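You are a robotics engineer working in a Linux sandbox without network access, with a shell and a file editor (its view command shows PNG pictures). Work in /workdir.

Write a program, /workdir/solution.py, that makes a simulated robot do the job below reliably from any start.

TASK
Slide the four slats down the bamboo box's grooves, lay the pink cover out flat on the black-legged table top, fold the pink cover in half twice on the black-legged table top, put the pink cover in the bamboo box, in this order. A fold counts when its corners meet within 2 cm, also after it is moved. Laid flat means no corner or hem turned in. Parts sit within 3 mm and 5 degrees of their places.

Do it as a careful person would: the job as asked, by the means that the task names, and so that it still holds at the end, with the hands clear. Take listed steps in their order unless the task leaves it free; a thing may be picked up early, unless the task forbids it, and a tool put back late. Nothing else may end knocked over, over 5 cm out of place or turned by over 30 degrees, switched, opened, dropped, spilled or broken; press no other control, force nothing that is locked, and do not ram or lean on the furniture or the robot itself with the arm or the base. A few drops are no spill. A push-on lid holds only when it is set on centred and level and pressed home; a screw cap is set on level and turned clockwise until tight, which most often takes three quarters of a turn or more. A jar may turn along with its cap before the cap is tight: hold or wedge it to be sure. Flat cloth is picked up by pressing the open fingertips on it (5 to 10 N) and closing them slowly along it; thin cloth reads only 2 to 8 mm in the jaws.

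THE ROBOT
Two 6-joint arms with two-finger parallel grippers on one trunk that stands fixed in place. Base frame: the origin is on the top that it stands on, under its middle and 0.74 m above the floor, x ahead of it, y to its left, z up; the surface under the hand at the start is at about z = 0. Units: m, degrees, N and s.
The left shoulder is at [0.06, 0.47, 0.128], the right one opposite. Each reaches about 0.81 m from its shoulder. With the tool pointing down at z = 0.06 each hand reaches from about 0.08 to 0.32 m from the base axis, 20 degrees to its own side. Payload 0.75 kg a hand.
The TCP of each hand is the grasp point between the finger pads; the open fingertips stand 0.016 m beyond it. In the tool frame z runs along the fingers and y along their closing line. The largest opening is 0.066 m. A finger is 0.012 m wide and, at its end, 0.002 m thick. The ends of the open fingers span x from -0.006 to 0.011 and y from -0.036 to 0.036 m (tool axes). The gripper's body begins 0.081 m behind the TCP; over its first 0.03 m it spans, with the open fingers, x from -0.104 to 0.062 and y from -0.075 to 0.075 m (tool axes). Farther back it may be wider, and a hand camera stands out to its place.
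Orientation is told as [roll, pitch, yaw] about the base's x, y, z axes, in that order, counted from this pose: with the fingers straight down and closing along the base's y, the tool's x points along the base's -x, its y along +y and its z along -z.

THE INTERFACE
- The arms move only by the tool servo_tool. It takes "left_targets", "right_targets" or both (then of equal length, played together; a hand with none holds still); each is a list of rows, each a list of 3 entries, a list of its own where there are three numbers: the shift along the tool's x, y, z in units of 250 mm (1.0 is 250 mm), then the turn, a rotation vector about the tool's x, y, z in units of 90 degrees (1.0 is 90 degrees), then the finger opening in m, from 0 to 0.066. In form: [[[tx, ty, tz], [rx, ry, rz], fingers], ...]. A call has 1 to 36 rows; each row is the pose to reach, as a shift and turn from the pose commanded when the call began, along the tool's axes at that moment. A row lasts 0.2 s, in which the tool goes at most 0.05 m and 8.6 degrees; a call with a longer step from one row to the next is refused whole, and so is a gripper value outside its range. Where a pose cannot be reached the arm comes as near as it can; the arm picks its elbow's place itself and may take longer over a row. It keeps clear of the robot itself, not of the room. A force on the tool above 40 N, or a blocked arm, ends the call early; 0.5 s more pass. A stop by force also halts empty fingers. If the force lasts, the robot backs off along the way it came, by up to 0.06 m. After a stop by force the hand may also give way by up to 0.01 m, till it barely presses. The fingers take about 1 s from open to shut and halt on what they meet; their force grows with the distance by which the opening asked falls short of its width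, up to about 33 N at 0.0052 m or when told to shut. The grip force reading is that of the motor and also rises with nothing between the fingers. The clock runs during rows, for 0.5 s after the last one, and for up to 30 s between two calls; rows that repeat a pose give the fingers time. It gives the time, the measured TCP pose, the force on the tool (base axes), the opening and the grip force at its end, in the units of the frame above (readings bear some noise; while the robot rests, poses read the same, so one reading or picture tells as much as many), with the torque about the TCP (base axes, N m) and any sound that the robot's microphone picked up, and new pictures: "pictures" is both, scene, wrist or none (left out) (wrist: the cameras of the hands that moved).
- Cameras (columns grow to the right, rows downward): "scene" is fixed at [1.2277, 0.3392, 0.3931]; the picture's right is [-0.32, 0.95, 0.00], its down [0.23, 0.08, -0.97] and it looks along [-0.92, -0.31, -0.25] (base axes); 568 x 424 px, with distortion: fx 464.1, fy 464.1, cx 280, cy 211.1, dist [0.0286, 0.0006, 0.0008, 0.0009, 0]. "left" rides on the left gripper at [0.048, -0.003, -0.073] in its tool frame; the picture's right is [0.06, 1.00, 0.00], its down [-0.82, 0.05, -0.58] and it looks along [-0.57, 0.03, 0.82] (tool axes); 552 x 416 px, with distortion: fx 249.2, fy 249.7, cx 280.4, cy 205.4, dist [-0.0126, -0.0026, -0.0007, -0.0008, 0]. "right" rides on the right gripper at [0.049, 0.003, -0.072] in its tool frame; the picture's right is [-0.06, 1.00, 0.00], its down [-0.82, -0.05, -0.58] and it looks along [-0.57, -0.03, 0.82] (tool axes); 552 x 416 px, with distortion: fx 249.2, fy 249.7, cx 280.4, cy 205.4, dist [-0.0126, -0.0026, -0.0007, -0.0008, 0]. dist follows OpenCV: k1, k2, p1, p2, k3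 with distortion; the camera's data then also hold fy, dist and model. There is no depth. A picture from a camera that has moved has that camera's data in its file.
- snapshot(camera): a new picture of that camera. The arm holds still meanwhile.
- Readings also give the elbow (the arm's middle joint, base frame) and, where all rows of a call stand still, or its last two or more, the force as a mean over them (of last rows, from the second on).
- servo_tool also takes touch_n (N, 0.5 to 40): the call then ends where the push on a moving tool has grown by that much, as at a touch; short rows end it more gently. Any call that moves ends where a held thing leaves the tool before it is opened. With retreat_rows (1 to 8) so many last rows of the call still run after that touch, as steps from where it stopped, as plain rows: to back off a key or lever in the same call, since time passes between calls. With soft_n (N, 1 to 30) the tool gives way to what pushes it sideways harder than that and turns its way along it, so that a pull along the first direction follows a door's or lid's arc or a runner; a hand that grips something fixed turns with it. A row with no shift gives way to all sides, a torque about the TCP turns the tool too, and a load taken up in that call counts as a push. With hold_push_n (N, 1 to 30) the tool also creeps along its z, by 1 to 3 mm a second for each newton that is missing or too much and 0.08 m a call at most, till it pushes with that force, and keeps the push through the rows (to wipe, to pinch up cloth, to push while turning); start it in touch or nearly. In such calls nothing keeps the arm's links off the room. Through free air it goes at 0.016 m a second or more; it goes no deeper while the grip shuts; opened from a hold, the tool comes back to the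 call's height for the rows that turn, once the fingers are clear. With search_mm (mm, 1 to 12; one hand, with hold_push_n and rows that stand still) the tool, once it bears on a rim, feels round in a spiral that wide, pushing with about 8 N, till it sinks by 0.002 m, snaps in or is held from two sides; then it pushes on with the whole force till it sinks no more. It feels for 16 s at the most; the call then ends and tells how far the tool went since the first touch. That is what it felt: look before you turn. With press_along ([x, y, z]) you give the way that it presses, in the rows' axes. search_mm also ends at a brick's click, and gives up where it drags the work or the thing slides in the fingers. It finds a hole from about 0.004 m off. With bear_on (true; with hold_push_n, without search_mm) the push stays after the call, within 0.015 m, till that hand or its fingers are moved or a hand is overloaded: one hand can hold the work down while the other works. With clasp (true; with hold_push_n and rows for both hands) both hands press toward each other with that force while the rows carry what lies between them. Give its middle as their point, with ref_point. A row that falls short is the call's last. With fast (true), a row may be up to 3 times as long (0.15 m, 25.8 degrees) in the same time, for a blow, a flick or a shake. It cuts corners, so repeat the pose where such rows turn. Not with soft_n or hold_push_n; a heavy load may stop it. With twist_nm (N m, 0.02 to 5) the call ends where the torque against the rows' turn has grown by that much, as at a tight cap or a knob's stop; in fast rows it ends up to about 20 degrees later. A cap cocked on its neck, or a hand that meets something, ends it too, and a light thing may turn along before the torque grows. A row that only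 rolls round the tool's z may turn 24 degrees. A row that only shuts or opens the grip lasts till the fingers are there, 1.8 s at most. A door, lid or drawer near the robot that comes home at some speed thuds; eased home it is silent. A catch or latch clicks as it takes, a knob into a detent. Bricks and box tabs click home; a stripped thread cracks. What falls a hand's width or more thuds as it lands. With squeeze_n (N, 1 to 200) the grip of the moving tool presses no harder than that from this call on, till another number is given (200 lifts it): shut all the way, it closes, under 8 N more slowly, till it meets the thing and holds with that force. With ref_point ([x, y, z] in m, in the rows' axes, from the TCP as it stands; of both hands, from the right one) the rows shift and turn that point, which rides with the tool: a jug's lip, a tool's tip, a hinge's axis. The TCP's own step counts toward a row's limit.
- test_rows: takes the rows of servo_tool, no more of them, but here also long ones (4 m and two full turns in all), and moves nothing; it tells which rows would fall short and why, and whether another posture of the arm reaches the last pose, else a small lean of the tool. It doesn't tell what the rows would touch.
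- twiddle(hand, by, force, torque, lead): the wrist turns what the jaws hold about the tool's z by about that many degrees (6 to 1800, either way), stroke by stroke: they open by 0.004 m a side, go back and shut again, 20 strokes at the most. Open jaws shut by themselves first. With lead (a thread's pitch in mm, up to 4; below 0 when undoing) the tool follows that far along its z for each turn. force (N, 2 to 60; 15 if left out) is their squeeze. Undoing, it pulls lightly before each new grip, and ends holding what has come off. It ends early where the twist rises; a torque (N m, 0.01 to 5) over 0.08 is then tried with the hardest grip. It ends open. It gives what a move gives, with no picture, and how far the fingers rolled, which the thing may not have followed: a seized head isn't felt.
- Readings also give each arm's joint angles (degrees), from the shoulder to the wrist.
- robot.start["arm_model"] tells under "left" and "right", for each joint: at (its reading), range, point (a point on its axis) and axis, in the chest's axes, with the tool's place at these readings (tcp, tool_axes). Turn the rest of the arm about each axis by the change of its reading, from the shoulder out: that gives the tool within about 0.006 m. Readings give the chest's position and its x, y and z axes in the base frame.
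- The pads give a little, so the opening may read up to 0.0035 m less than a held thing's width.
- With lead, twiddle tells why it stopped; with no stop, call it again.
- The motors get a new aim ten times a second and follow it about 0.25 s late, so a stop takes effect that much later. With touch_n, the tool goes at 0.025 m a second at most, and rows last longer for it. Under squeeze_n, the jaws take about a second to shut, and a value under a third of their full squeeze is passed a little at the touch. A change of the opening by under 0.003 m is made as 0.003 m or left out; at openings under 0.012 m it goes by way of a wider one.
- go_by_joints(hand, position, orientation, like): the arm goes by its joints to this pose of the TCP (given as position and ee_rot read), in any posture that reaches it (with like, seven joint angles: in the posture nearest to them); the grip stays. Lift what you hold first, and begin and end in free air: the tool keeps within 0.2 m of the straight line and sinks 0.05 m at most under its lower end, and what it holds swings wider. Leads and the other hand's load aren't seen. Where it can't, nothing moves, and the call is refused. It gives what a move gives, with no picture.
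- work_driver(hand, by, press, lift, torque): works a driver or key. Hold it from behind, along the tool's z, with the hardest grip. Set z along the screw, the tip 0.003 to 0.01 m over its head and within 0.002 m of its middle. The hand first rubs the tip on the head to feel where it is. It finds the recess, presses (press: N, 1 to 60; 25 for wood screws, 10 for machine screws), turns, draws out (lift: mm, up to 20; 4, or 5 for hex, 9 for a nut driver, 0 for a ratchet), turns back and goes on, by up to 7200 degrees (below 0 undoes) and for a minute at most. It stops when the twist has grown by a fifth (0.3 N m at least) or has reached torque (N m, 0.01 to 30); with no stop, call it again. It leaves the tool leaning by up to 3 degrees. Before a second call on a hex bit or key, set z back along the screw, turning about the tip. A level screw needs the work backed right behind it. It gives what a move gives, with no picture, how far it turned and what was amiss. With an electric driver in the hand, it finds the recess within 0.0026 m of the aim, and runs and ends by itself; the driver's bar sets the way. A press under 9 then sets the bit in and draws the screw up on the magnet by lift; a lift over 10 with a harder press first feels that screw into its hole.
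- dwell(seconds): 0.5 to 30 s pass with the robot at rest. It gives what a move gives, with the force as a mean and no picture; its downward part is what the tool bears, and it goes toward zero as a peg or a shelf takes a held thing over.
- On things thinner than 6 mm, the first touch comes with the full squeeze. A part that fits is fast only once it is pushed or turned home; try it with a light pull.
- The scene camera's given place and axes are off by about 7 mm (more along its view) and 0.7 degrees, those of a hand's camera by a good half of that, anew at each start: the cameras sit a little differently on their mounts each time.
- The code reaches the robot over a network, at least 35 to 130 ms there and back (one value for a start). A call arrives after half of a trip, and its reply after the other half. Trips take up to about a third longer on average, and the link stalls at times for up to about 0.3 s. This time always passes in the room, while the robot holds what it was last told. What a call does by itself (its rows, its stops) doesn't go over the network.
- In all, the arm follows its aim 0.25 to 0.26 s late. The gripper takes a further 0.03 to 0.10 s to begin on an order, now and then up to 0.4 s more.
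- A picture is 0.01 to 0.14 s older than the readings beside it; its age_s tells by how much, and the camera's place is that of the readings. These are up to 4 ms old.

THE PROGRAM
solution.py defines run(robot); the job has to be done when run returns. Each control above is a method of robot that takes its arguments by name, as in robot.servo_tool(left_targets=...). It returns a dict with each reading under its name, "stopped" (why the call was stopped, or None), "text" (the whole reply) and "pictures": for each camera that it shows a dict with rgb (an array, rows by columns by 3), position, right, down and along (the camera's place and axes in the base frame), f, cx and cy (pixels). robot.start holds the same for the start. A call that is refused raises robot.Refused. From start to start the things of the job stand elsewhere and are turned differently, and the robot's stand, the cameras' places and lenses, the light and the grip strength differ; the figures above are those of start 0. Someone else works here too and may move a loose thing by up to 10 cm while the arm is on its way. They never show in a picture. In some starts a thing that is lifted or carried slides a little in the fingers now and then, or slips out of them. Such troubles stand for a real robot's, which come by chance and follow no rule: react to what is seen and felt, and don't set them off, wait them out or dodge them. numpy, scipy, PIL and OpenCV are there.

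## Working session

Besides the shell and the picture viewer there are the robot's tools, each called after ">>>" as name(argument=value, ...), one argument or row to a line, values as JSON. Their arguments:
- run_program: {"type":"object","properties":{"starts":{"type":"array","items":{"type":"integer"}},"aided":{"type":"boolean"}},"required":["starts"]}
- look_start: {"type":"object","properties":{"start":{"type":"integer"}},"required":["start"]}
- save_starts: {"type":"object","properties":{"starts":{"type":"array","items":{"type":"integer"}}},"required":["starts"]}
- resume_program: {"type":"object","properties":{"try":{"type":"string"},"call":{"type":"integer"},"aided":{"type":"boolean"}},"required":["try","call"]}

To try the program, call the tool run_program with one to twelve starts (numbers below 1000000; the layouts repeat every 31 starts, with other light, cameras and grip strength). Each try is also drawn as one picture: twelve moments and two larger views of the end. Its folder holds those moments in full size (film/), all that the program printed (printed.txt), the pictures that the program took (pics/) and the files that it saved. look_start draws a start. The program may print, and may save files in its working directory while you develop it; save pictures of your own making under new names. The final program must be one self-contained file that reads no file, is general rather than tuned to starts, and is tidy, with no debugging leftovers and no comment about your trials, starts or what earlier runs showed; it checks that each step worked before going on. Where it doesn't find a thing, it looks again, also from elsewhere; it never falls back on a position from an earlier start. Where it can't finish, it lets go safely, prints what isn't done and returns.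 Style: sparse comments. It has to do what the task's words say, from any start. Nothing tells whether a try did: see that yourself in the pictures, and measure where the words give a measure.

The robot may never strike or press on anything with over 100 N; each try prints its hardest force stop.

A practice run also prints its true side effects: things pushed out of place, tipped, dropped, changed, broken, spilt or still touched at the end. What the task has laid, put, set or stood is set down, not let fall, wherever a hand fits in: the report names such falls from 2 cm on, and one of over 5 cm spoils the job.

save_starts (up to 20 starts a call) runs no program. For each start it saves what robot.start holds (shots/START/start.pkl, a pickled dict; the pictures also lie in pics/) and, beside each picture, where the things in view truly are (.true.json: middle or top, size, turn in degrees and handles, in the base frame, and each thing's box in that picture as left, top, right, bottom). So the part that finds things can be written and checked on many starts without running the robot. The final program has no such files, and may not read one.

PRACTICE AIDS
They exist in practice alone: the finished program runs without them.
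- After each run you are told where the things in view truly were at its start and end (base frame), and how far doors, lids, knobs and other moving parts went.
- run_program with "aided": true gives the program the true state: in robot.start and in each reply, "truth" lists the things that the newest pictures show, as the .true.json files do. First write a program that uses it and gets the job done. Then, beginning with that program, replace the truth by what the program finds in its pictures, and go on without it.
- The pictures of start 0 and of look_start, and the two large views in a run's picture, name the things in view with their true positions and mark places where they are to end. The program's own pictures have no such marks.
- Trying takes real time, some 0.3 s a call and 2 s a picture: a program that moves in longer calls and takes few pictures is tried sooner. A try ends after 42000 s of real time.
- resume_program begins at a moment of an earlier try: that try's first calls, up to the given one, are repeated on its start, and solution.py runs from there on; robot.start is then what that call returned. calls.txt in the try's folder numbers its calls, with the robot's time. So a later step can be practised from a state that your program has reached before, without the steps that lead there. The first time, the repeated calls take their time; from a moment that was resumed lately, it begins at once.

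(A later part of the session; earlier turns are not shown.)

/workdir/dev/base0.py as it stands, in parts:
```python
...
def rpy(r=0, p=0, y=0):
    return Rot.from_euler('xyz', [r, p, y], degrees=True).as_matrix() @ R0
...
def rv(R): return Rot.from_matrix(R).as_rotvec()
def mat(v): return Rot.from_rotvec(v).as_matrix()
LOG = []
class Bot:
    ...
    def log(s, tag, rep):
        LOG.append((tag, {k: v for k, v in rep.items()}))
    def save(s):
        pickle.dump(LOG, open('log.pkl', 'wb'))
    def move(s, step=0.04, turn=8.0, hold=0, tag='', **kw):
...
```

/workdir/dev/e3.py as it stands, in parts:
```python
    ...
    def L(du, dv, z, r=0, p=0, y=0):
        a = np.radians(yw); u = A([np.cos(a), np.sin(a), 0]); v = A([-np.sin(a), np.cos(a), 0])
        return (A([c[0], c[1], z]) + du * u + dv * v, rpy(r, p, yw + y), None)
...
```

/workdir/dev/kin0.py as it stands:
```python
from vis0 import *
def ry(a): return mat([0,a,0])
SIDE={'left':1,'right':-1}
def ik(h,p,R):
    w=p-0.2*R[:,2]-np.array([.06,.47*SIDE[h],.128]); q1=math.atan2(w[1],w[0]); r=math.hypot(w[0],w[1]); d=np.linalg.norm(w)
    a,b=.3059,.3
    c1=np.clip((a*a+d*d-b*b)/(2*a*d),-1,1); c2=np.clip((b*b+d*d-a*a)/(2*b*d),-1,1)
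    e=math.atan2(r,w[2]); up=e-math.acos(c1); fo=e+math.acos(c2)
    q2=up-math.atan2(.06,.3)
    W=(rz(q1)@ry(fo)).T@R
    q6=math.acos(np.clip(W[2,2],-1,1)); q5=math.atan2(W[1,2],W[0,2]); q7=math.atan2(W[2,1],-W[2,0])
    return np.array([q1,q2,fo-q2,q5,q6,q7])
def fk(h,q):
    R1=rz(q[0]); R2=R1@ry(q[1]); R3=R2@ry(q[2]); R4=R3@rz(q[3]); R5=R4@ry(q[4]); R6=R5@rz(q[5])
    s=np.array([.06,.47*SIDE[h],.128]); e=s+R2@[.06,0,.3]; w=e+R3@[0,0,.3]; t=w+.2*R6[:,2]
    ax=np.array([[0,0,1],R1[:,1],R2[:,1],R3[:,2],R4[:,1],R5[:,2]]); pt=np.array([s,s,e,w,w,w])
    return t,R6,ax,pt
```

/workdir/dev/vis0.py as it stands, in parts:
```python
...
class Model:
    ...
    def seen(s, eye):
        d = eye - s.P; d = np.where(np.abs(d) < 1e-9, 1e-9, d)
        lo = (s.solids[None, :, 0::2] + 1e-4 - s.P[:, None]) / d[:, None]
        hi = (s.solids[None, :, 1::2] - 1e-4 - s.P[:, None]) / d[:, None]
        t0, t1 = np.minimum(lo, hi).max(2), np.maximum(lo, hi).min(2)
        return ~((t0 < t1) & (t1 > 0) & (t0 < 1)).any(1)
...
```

```bash
cd /workdir/dev; cat > an2.py <<'E'
from kin0 import *
D=pickle.load(open('cal1.pkl','rb'))
def sk(v): return np.array([[0,-v[2],v[1]],[v[2],0,-v[0]],[-v[1],v[0],0]])
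def basis(h,d):
    tcp=np.array(d['rep'][h+'_position']); Rt=rpy(*d['rep'][h+'_ee_rot']); q=ik(h,tcp,Rt)
    t0,Ra,ax,pt=fk(h,q); c=d['p']-tcp; Z=np.zeros((3,3)); I=np.eye(3)
    Jv=np.cross(ax,t0-pt).T; Jw=ax.T
    rot=lambda W: np.vstack([-sk(c)@W,W]); tr=lambda V: np.vstack([V,0*V])
    lever=Jv[2]*3
    F=np.array(d['rep'][h+'_wrist_force']); T=np.array(d['rep'][h+'_torque']); fr=np.tanh((Jv.T@F+Jw.T@T)/np.array([.4,.4,.4,.1,.1,.03]))
    return dict(A=(rot(Jw)+tr(Jv),.05),Ar=(rot(Jw),.05),Ap=(tr(Jv),.01),g=((rot(Jw)+tr(Jv))*lever,.02),gr=(rot(Jw)*lever,.02),gp=(tr(Jv)*lever,.01),
        m=(tr(Rt),.004),mr=(np.vstack([Z,Rt]),.007),W=(rot(I),.05),T=(tr(I),.005),Wt=(rot(Rt),.05),bl=((rot(Jw)+tr(Jv))*fr,.005),blr=(rot(Jw)*fr,.005),
        O=(rot(I)[:,2:]+tr(np.cross([0,0,1],t0-[.3,.35*SIDE[h],0])[:,None]),.01))
modes=['A m mr','A m mr T','A g m mr T','Ar m mr T','Ar Ap m mr','Ar Ap m mr T','Ar Ap gr gp m mr T','W Ap m mr T','W Wt Ap m mr T','Ar Ap m mr T bl','Ar Ap m mr T blr','A m mr T O','Ar Ap m mr T O']
tot={m:[] for m in modes}
for s in (1,2,3,9):
  for h in ('right','left'):
    ds=[d for (a,b,c),d in D.items() if a==s and b==h and d['q']>.7]
    Bs=[basis(h,d) for d in ds]
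    Ls=[np.linalg.inv(np.linalg.cholesky(np.linalg.inv(d['H'])+np.diag([.0003**2]*3+[.001**2]*3))) for d in ds]
    ys=[L@np.r_[d['pt']-d['p'],rv(d['Rt']@d['R'].T)] for d,L in zip(ds,Ls)]
    for m in modes:
        ks=m.split(); sig=np.concatenate([[Bs[0][k][1]]*Bs[0][k][0].shape[1] for k in ks])
        As=[L@np.hstack([B[k][0] for k in ks])*sig for B,L in zip(Bs,Ls)]; w=np.ones(len(ds))
        for it in range(6):
            H=sum(a.T@a*x for a,x in zip(As,w))+np.eye(len(sig)); x=np.linalg.solve(H,sum(a.T@y*x for a,y,x in zip(As,ys,w)))
            e=np.array([((y-a@x)**2).sum() for a,y in zip(As,ys)]); w=1/(1+e/20)
        ev=(20*np.log1p(e/20)).sum()+x@x+np.linalg.slogdet(H)[1]; tot[m].append(ev)
        if m in('Ar Ap m mr T','A m mr T'):
            x=x*sig; print(s,h,m,'|',np.round(np.degrees(x[:6]),1),np.round(np.degrees(x[6:12]),1) if 'Ap' in m else '',np.round(x[-9:-6]*1e3,1),np.round(np.degrees(x[-6:-3]),1),np.round(x[-3:]*1e3,1))
for m in modes: print(m.ljust(22),np.round(tot[m]),round(sum(tot[m])))
E
time python3 an2.py
```

```text
1 right A m mr T | [ 2.2  0.5  0.2 -6.1 -0.9 -0.4]  [ 2.1  3.6 -0.9] [-0.1  0.1 -0. ] [-0.5  3.2  6. ]
1 right Ar Ap m mr T | [ 1.6  0.6  0.6 -6.2 -1.4 -1. ] [ 1.5  0.3 -0.4 -4.  -0.3  0. ] [ 1.7  4.3 -0.6] [ 0.   0.1 -0.1] [-0.1 -0.2  2.4]
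1 left A m mr T | [ 0.6 -0.7  0.5 -3.3 -1.7  0.9]  [3.4 1.3 1.4] [ 0.1 -0.   0. ] [-1.9  4.9 -1. ]
1 left Ar Ap m mr T | [ 0.4  0.3  0.3 -3.4 -2.3  0.7] [ 0.6 -0.8  0.4 -2.6 -1.4 -0. ] [ 3.9  1.6 -0.7] [ 0.1 -0.1  0. ] [-2.4  2.5 -5. ]
2 right A m mr T | [-0.4 -0.   0.   1.4 -2.  -1.1]  [ 1.1  1.1 -1.8] [ 0.2 -0.2 -0. ] [-8.2 -0.9 -0.7]
2 right Ar Ap m mr T | [-0.5 -0.1 -0.1  1.4 -1.8 -1.2] [-0.3 -0.  -0.1  1.1 -1.8 -0. ] [ 1.1  1.1 -2.1] [ 0.2 -0.2 -0. ] [-8.  -0.8 -1.5]
2 left A m mr T | [-0.1 -0.1 -0.2 -1.  -0.7 -2.3]  [-4.8  2.9  6.9] [-0.4  0.3 -0.1] [-1.1  3.2 -0.4]
2 left Ar Ap m mr T | [-0.7  0.1  0.1 -1.1 -1.3 -2.9] [ 0.1 -0.2 -0.1 -0.5 -0.9  0. ] [-4.4  3.4  5.9] [-0.4  0.3 -0.1] [-2.7  0.7 -0.9]
3 right A m mr T | [-0.3 -0.   0.4  0.9 -0.  -1.1]  [ 1.5  2.8 -4.4] [ 0.1 -0.2 -0. ] [ 2.6 -0.6  2.2]
3 right Ar Ap m mr T | [-0.4 -0.  -0.   0.9  0.4 -1.3] [-0.2 -0.   0.5  0.9 -0.2 -0. ] [ 1.3  2.7 -4. ] [ 0.  -0.2 -0. ] [ 2.5 -0.9  2.9]
3 left A m mr T | [-0.7  0.1 -0.5  0.9  1.7 -1.2]  [ 4.6 -5.3  1.1] [-0.   0.1  0. ] [ 5.3  1.9 -0.4]
3 left Ar Ap m mr T | [-0.9  0.1  0.1  0.8  1.1 -1.4] [-0.4  0.1 -0.3  0.5  1.   0. ] [ 4.7 -5.3  1.6] [-0.1  0.1  0. ] [3.8 2.4 0.8]
9 right A m mr T | [-0.1 -0.4  0.9  0.5 -0.8 -1.2]  [-2.1 -1.7 -3.5] [ 0.  -0.2 -0. ] [ 1.3 -1.3  0.3]
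9 right Ar Ap m mr T | [-0.   0.2  0.2  0.5 -0.7 -1.1] [-0.  -0.4  0.9  0.1 -0.7 -0. ] [-2.1 -1.8 -3.8] [-0.  -0.2 -0. ] [ 1.  -0.6  0.1]
9 left A m mr T | [-0.7 -0.1  0.3  1.1  0.5  0.2]  [ 0.7 -1.4 -2.3] [-0.2  0.2  0. ] [3.5 2.6 2.5]
9 left Ar Ap m mr T | [-0.4  0.2  0.2  1.   0.3  0.5] [-0.6 -0.1  0.2  0.8  0.1  0. ] [ 0.7 -1.3 -1.1] [-0.3  0.1  0. ] [2.6 4.1 2.8]
A m mr                 [173. 290. 395. 244. 202. 219. 180. 187.] 1890
A m mr T               [157. 249. 243. 229. 175. 173. 183. 165.] 1574
A g m mr T             [156. 252. 249. 237. 182. 182. 191. 169.] 1617
Ar m mr T              [325. 340. 346. 225. 226. 179. 225. 177.] 2042
Ar Ap m mr             [229. 297. 370. 222. 199. 188. 183. 188.] 1875
Ar Ap m mr T           [237. 278. 263. 220. 180. 175. 190. 171.] 1715
Ar Ap gr gp m mr T     [238. 275. 269. 227. 188. 183. 197. 171.] 1747
W Ap m mr T            [521. 525. 409. 264. 275. 201. 209. 183.] 2587
W Wt Ap m mr T         [516. 526. 417. 243. 275. 205. 214. 193.] 2591
Ar Ap m mr T bl        [256. 289. 288. 243. 204. 201. 210. 196.] 1887
Ar Ap m mr T blr       [250. 287. 280. 236. 197. 194. 204. 188.] 1835
A m mr T O             [158. 249. 243. 229. 175. 173. 183. 165.] 1576
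Ar Ap m mr T O         [235. 278. 264. 221. 181. 176. 190. 171.] 1715
real	0m0.403s
user	0m0.541s
sys	0m0.028s
```

```bash
cd /workdir
cat > dev/e4.py <<'E'
def run(robot):
    b = Bot(robot); A = np.array
    import io, contextlib
    f = open('dbg.txt', 'w'); out = []
    def rows(h, p, R):
        p0, Rc = b.cmd[h]
        return [(Rc.T @ (p - p0) / 0.25).tolist(), (rv(Rc.T @ R) / (math.pi / 2)).tolist(), 0.02]
    with contextlib.redirect_stdout(f):
        # small steps: friction
        P = A([.305, -.275, .12]); Q = A([.35, .05, .15])
        b.move(right=(P, rpy(), .02), left=(Q, rpy(0, 0, -60), .02), tag='s'); LOG[-1][1]['cmd'] = dict(b.cmd)
        for ax in range(3):
            for d in (0, 1, 2, 3, 4, 6, 8, 8, 7, 6, 5, 4, 3, 2, 0, -2, -2):
                e = np.eye(3)[ax] * d * 1e-3
                b.move(right=(P + e, rpy(), None), left=(Q + e, rpy(0, 0, -60), None), tag=f'{ax} {d}'); LOG[-1][1]['cmd'] = dict(b.cmd)
        rng = np.random.default_rng(0)
        for i in range(30):
            pr = A([rng.uniform(.2, .45), rng.uniform(-.5, -.12), rng.uniform(.13, .25)]); pl = A([rng.uniform(.2, .45), rng.uniform(.12, .4), rng.uniform(.13, .25)])
            b.move(right=(pr, rpy(0, rng.uniform(-30, 0), rng.uniform(-20, 60)), None), left=(pl, rpy(0, rng.uniform(-30, 0), rng.uniform(-60, 20)), None), tag='r', hold=1); LOG[-1][1]['cmd'] = dict(b.cmd)
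        for yl, yr, sgl, sgr in ((-90, 90, -1, -1), (-90, -90, -1, 1), (90, -90, 1, 1), (90, 90, 1, -1)):
            b.move(right=(A([.33, -.2, .18]), rpy(0, 0, 0), None), left=(A([.33, .2, .18]), rpy(0, 0, 0), None))
            b.move(right=(A([.33, -.2, .18]), rpy(0, 0, yr), None), left=(A([.33, .2, .18]), rpy(0, 0, yl), None))
            for tl, tr in ((0, 0), (20, 0), (30, 0), (45, 0), (30, 15), (20, 20), (45, 20), (30, 30)):
                ss = np.arange(.2, .03, -.005)
                r = robot.test_rows(left_targets=[rows('left', A([.33, s / 2, .15]), rpy(0, sgl * tl, yl)) for s in ss], right_targets=[rows('right', A([.33, -s / 2, .15]), rpy(0, sgr * tr, yr)) for s in ss])
                out.append(f'{yl} {yr} {tl} {tr} ' + r['text'].replace('\n', ' | '))
    open('probe.txt', 'w').write('\n'.join(out)); f.close()
    b.save()
E
cat dev/base0.py dev/e4.py > solution.py
```

```text
(no output)
```

>>> run_program(
  starts=[3],
)

```text
start 3: the program ran to its end; ended at 130 s after 122 calls; force stops 0; side effects: none; picture: runs/007_start3/film.png
truly, at the start (base frame, m): side slat middle [0.319, 0.346, 0.034], turned -3.0 degrees; side slat middle [0.317, 0.296, 0.034], turned -3.0 degrees; side slat middle [0.314, 0.246, 0.034], turned -3.0 degrees; side slat middle [0.312, 0.196, 0.034], turned -3.0 degrees; pink cover middle [0.355, -0.059, 0.021], its own corners [[0.281, 0.054, 0.04], [0.318, -0.106, 0.003], [0.369, -0.193, 0.003], [0.449, 0.079, 0.01]], 32% lying open; black-legged table top top [0.29, -0.05, 0.0], turned -90.0 degrees; bamboo box top [0.305, -0.4, 0.009], turned 0.0 degrees; slat insert middle [0.316, 0.271, 0.012], turned -93.0 degrees; bamboo box middle [0.305, -0.4, 0.031], turned -90.0 degrees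; yellow t-shirt middle [0.594, -0.5, 0.035], its own corners (two of the hem, then the upper outer ends) [[0.513, -0.495, 0.002], [0.589, -0.477, 0.001], [0.61, -0.598, 0.001], [0.533, -0.427, 0.003]], the middle of its top edge [0.686, -0.552, 0.002], 17% lying open
truly, at the end (base frame, m): side slat middle [0.319, 0.346, 0.034], turned -3.0 degrees; side slat middle [0.317, 0.296, 0.034], turned -3.0 degrees; side slat middle [0.314, 0.246, 0.034], turned -3.0 degrees; side slat middle [0.312, 0.196, 0.034], turned -3.0 degrees; pink cover middle [0.355, -0.059, 0.021], its own corners [[0.281, 0.054, 0.04], [0.318, -0.106, 0.003], [0.369, -0.193, 0.003], [0.449, 0.079, 0.01]], 32% lying open; black-legged table top top [0.29, -0.05, 0.0], turned -90.0 degrees; bamboo box top [0.305, -0.4, 0.009], turned 0.0 degrees; slat insert middle [0.316, 0.271, 0.012], turned -93.0 degrees; bamboo box middle [0.305, -0.4, 0.031], turned -90.0 degrees; yellow t-shirt middle [0.594, -0.5, 0.035], its own corners (two of the hem, then the upper outer ends) [[0.513, -0.495, 0.002], [0.589, -0.477, 0.001], [0.61, -0.598, 0.001], [0.533, -0.427, 0.003]], the middle of its top edge [0.686, -0.552, 0.002], 17% lying open
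```

```bash
cd /workdir/dev; python3 - <<'E'
import re
for l in open('../runs/007_start3/probe.txt'):
    m=re.findall(r'(\w+) hand would fall short: row (\d+).*?\(row \d+: (.*?); short',l)
    print(l.split()[:4],[(h,round(.2-.005*(int(n)-1),3),w[:60]) for h,n,w in m] or l[:200])
E
cat > an3.py <<'E'
from kin0 import *
L=[(t,r) for t,r in pickle.load(open('../runs/007_start3/log.pkl','rb')) if 'cmd' in r]
for h in ('right',):
    for t,r in L[:52:1]:
        if t[0]=='0':continue
        p=np.array(r[h+'_position']); R=rpy(*r[h+'_ee_rot']); q=ik(h,p,R); qc=ik(h,*r['cmd'][h])
        print(t,np.round((p-L[0][1]['cmd'][h][0])*1e3,1),np.round(np.degrees(q-qc),2),r[h+'_wrist_force'])
for h in ('right','left'):
    X=[];prev=None
    for t,r in L[51:]:
        p=np.array(r[h+'_position']); R=rpy(*r[h+'_ee_rot']); q=ik(h,p,R); qc=ik(h,*r['cmd'][h])
        if prev is not None:
            pp,Rp=prev; pc,Rc=r['cmd'][h]; qb=ik(h,pc+(pp-pc)*.15,Rc@mat(rv(Rc.T@Rp)*.15))
            t0,_,ax,pt=fk(h,q); Jv=np.cross(ax,t0-pt).T; Jw=np.cross(ax,pt[3]-pt).T
            X.append((np.degrees(q-qc),np.tanh(np.degrees(qc-qb)/.4),Jv[2],Jv.T@r[h+'_wrist_force']+ax@r[h+'_torque']))
        prev=r['cmd'][h]
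    X=np.array(X)
    for j in range(6):
        A=np.c_[np.ones(len(X)),X[:,1,j],X[:,2,j]]; c=np.linalg.lstsq(A,X[:,0,j],rcond=None)[0]
        A2=np.c_[np.ones(len(X)),X[:,3,j],X[:,2,j]]; c2=np.linalg.lstsq(A2,X[:,0,j],rcond=None)[0]
        print(h,j,'const,dir,lever',np.round(c,2),'res %.2f'%np.std(X[:,0,j]-A@c),'| const,tau,lever',np.round(c2,2),'res %.2f'%np.std(X[:,0,j]-A2@c2))
E
python3 an3.py
```

```text
['-90', '90', '0', '0'] -90 90 0 0 every row is in reach

['-90', '90', '20', '0'] -90 90 20 0 every row is in reach

['-90', '90', '30', '0'] -90 90 30 0 every row is in reach

['-90', '90', '45', '0'] -90 90 45 0 every row is in reach

['-90', '90', '30', '15'] -90 90 30 15 every row is in reach

['-90', '90', '20', '20'] -90 90 20 20 every row is in reach

['-90', '90', '45', '20'] -90 90 45 20 every row is in reach

['-90', '90', '30', '30'] -90 90 30 30 every row is in reach

['-90', '-90', '0', '0'] -90 -90 0 0 every row is in reach

['-90', '-90', '20', '0'] -90 -90 20 0 every row is in reach

['-90', '-90', '30', '0'] -90 -90 30 0 every row is in reach

['-90', '-90', '45', '0'] -90 -90 45 0 every row is in reach

['-90', '-90', '30', '15'] -90 -90 30 15 every row is in reach

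['-90', '-90', '20', '20'] -90 -90 20 20 every row is in reach

['-90', '-90', '45', '20'] -90 -90 45 20 every row is in reach

['-90', '-90', '30', '30'] -90 -90 30 30 every row is in reach

['90', '-90', '0', '0'] 90 -90 0 0 every row is in reach

['90', '-90', '20', '0'] 90 -90 20 0 every row is in reach

['90', '-90', '30', '0'] 90 -90 30 0 every row is in reach

['90', '-90', '45', '0'] 90 -90 45 0 every row is in reach

['90', '-90', '30', '15'] 90 -90 30 15 every row is in reach

['90', '-90', '20', '20'] 90 -90 20 20 every row is in reach

['90', '-90', '45', '20'] 90 -90 45 20 every row is in reach

['90', '-90', '30', '30'] 90 -90 30 30 every row is in reach

['90', '90', '0', '0'] 90 90 0 0 every row is in reach

['90', '90', '20', '0'] 90 90 20 0 every row is in reach

['90', '90', '30', '0'] 90 90 30 0 every row is in reach

['90', '90', '45', '0'] 90 90 45 0 every row is in reach

['90', '90', '30', '15'] 90 90 30 15 every row is in reach

['90', '90', '20', '20'] 90 90 20 20 every row is in reach

['90', '90', '45', '20'] 90 90 45 20 every row is in reach

['90', '90', '30', '30'] 90 90 30 30 every row is in reach
s [ 2.1 -0.7  4.6] [-0.1  -0.4  -0.49 -0.4   0.42  0.25] [1.8, 0.2, 1.4]
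1 0 [-0.8 -0.2 -3.8] [ 0.35  0.7   0.   -0.48  0.18  0.63] [1.0, 0.0, -0.1]
1 1 [-0.7 -0.3 -3.8] [ 0.18  0.59  0.13 -0.48  0.17  0.46] [0.3, 1.6, -0.3]
1 2 [-0.6 -0.2 -3.7] [ 0.04  0.49  0.21 -0.48  0.17  0.32] [0.8, -0.3, -1.4]
1 3 [-0.6  0.  -3.3] [-0.07  0.37  0.26 -0.48  0.24  0.21] [-0.1, -0.5, -0.6]
1 4 [-1.2  1.2 -3.3] [ 0.02  0.31  0.33 -0.48  0.24  0.4 ] [-1.4, -0.8, -0.8]
1 6 [-1.4  2.9 -2.8] [ 0.04  0.07  0.5  -0.53  0.09  0.43] [-2.2, -2.7, -1.4]
1 8 [-1.2  4.7 -1.3] [-0.03 -0.21  0.51 -0.5   0.09  0.35] [-2.7, -1.6, -1.5]
1 8 [-1.1  5.  -1.1] [ 0.   -0.18  0.43 -0.5   0.13  0.29] [-1.9, -1.9, -2.0]
1 7 [-0.9  5.1 -0.9] [ 0.13 -0.04  0.23 -0.5   0.19  0.41] [-2.6, -2.6, 0.1]
1 6 [-0.8  5.2 -0.8] [ 0.27  0.1   0.06 -0.5   0.23  0.56] [-1.4, -1.3, -1.1]
1 5 [-0.4  5.1 -0.5] [ 0.34  0.14 -0.06 -0.48  0.16  0.72] [-1.5, -0.1, 0.0]
1 4 [-0.2  4.5 -0.8] [ 0.43  0.28 -0.15 -0.57  0.18  0.84] [-0.1, -0.1, 0.3]
1 3 [ 0.7  3.3 -0.6] [ 0.3   0.37 -0.29 -0.57  0.23  0.71] [1.4, 1.4, -0.2]
1 2 [ 0.7  3.2 -0.7] [ 0.38  0.52 -0.45 -0.5   0.31  0.77] [1.1, 1.7, 1.0]
1 0 [ 1.2  1.4 -1.7] [ 0.37  0.78 -0.52 -0.52  0.27  0.76] [2.5, 2.6, 0.8]
1 -2 [ 1.3 -0.8 -2.5] [ 0.34  0.91 -0.51 -0.54  0.26  0.64] [3.0, 2.6, 0.7]
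1 -2 [ 1.2 -1.  -2.7] [ 0.29  0.94 -0.5  -0.47  0.3   0.56] [1.8, 2.0, 0.2]
2 0 [ 0.9 -0.9 -2.7] [ 0.05  0.69 -0.21 -0.47  0.26  0.32] [1.7, 0.1, 0.6]
2 1 [ 0.8 -0.9 -2.7] [ 0.06  0.74 -0.07 -0.47  0.07  0.33] [0.7, 0.6, -0.3]
2 2 [ 0.8 -0.8 -2.6] [ 0.11  0.77  0.08 -0.54 -0.19  0.41] [0.4, 0.6, -1.0]
2 3 [ 0.  -1.4 -2.5] [ 0.1   0.88  0.15 -0.5  -0.01  0.38] [-0.4, -0.1, -3.3]
2 4 [-0.2 -1.5 -2.3] [ 0.11  0.9   0.29 -0.5  -0.17  0.39] [0.6, -0.2, -2.6]
2 6 [-1.1 -2.1 -1.9] [ 0.15  1.08  0.42 -0.55 -0.06  0.45] [-0.3, -1.2, -2.3]
2 8 [-1.4 -2.1 -1. ] [ 0.2   1.2   0.52 -0.56 -0.13  0.49] [0.2, -1.1, -3.2]
2 8 [-1.3 -2.  -0.7] [ 0.2   1.2   0.45 -0.56 -0.07  0.49] [0.3, -0.8, -3.7]
2 7 [-1.  -1.9 -0.2] [ 0.13  1.11  0.24 -0.48  0.16  0.39] [0.6, -0.3, -2.6]
2 6 [-0.8 -1.7  0. ] [ 0.18  1.03  0.09 -0.55  0.32  0.46] [1.6, 1.0, -1.1]
2 5 [-0.5 -1.3  0.1] [ 0.19  0.95 -0.05 -0.53  0.4   0.47] [1.6, 0.2, -0.5]
2 4 [-0.1 -0.8  0.2] [ 0.19  0.81 -0.12 -0.5   0.33  0.47] [1.4, 0.8, 0.1]
2 3 [ 0.6 -0.6  0.1] [ 0.13  0.78 -0.27 -0.48  0.37  0.41] [1.7, 2.4, 0.7]
2 2 [ 1.  -0.2  0. ] [ 0.18  0.68 -0.35 -0.53  0.33  0.47] [2.4, 0.8, 0.3]
2 0 [ 1.6  0.4 -0.4] [ 0.17  0.54 -0.52 -0.5   0.36  0.46] [2.9, 2.1, 1.9]
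2 -2 [ 1.8  0.4 -1.1] [ 0.14  0.38 -0.61 -0.49  0.47  0.42] [1.7, 0.6, 1.6]
2 -2 [ 1.2  0.1 -1.9] [ 0.22  0.36 -0.43 -0.57  0.36  0.53] [2.0, 1.3, 1.3]
right 0 const,dir,lever [ 0.22 -0.01  0.  ] res 0.22 | const,tau,lever [0.22 0.01 0.  ] res 0.22
right 1 const,dir,lever [-0.7  -0.64 -2.49] res 0.28 | const,tau,lever [-0.77 -1.22 -3.16] res 0.53
right 2 const,dir,lever [ 0.02 -0.54 -0.23] res 0.21 | const,tau,lever [-0.06  0.36 -0.49] res 0.22
right 3 const,dir,lever [-0.51 -0.28  8.51] res 0.33 | const,tau,lever [-0.47  0.9   1.69] res 0.36
right 4 const,dir,lever [ 0.   -0.23  0.1 ] res 0.16 | const,tau,lever [-0.19  0.08 -3.5 ] res 0.24
right 5 const,dir,lever [ 0.28 -0.02  0.  ] res 0.32 | const,tau,lever [ 0.27 -3.1   0.  ] res 0.31
left 0 const,dir,lever [ 0.08 -0.17  0.  ] res 0.22 | const,tau,lever [0.05 0.23 0.  ] res 0.27
left 1 const,dir,lever [-0.77 -0.86 -2.3 ] res 0.23 | const,tau,lever [ 1.28 -0.36  4.29] res 0.61
left 2 const,dir,lever [ 0.34 -0.4   0.23] res 0.20 | const,tau,lever [-0.07  0.32 -0.98] res 0.18
left 3 const,dir,lever [-0.36 -0.32  6.16] res 0.21 | const,tau,lever [-0.21  0.56 -1.37] res 0.30
left 4 const,dir,lever [ 0.04 -0.35  3.58] res 0.13 | const,tau,lever [-0.36  0.01 -6.58] res 0.27
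left 5 const,dir,lever [ 0.02 -0.3   0.  ] res 0.36 | const,tau,lever [ 0.02 -0.23  0.  ] res 0.46
```

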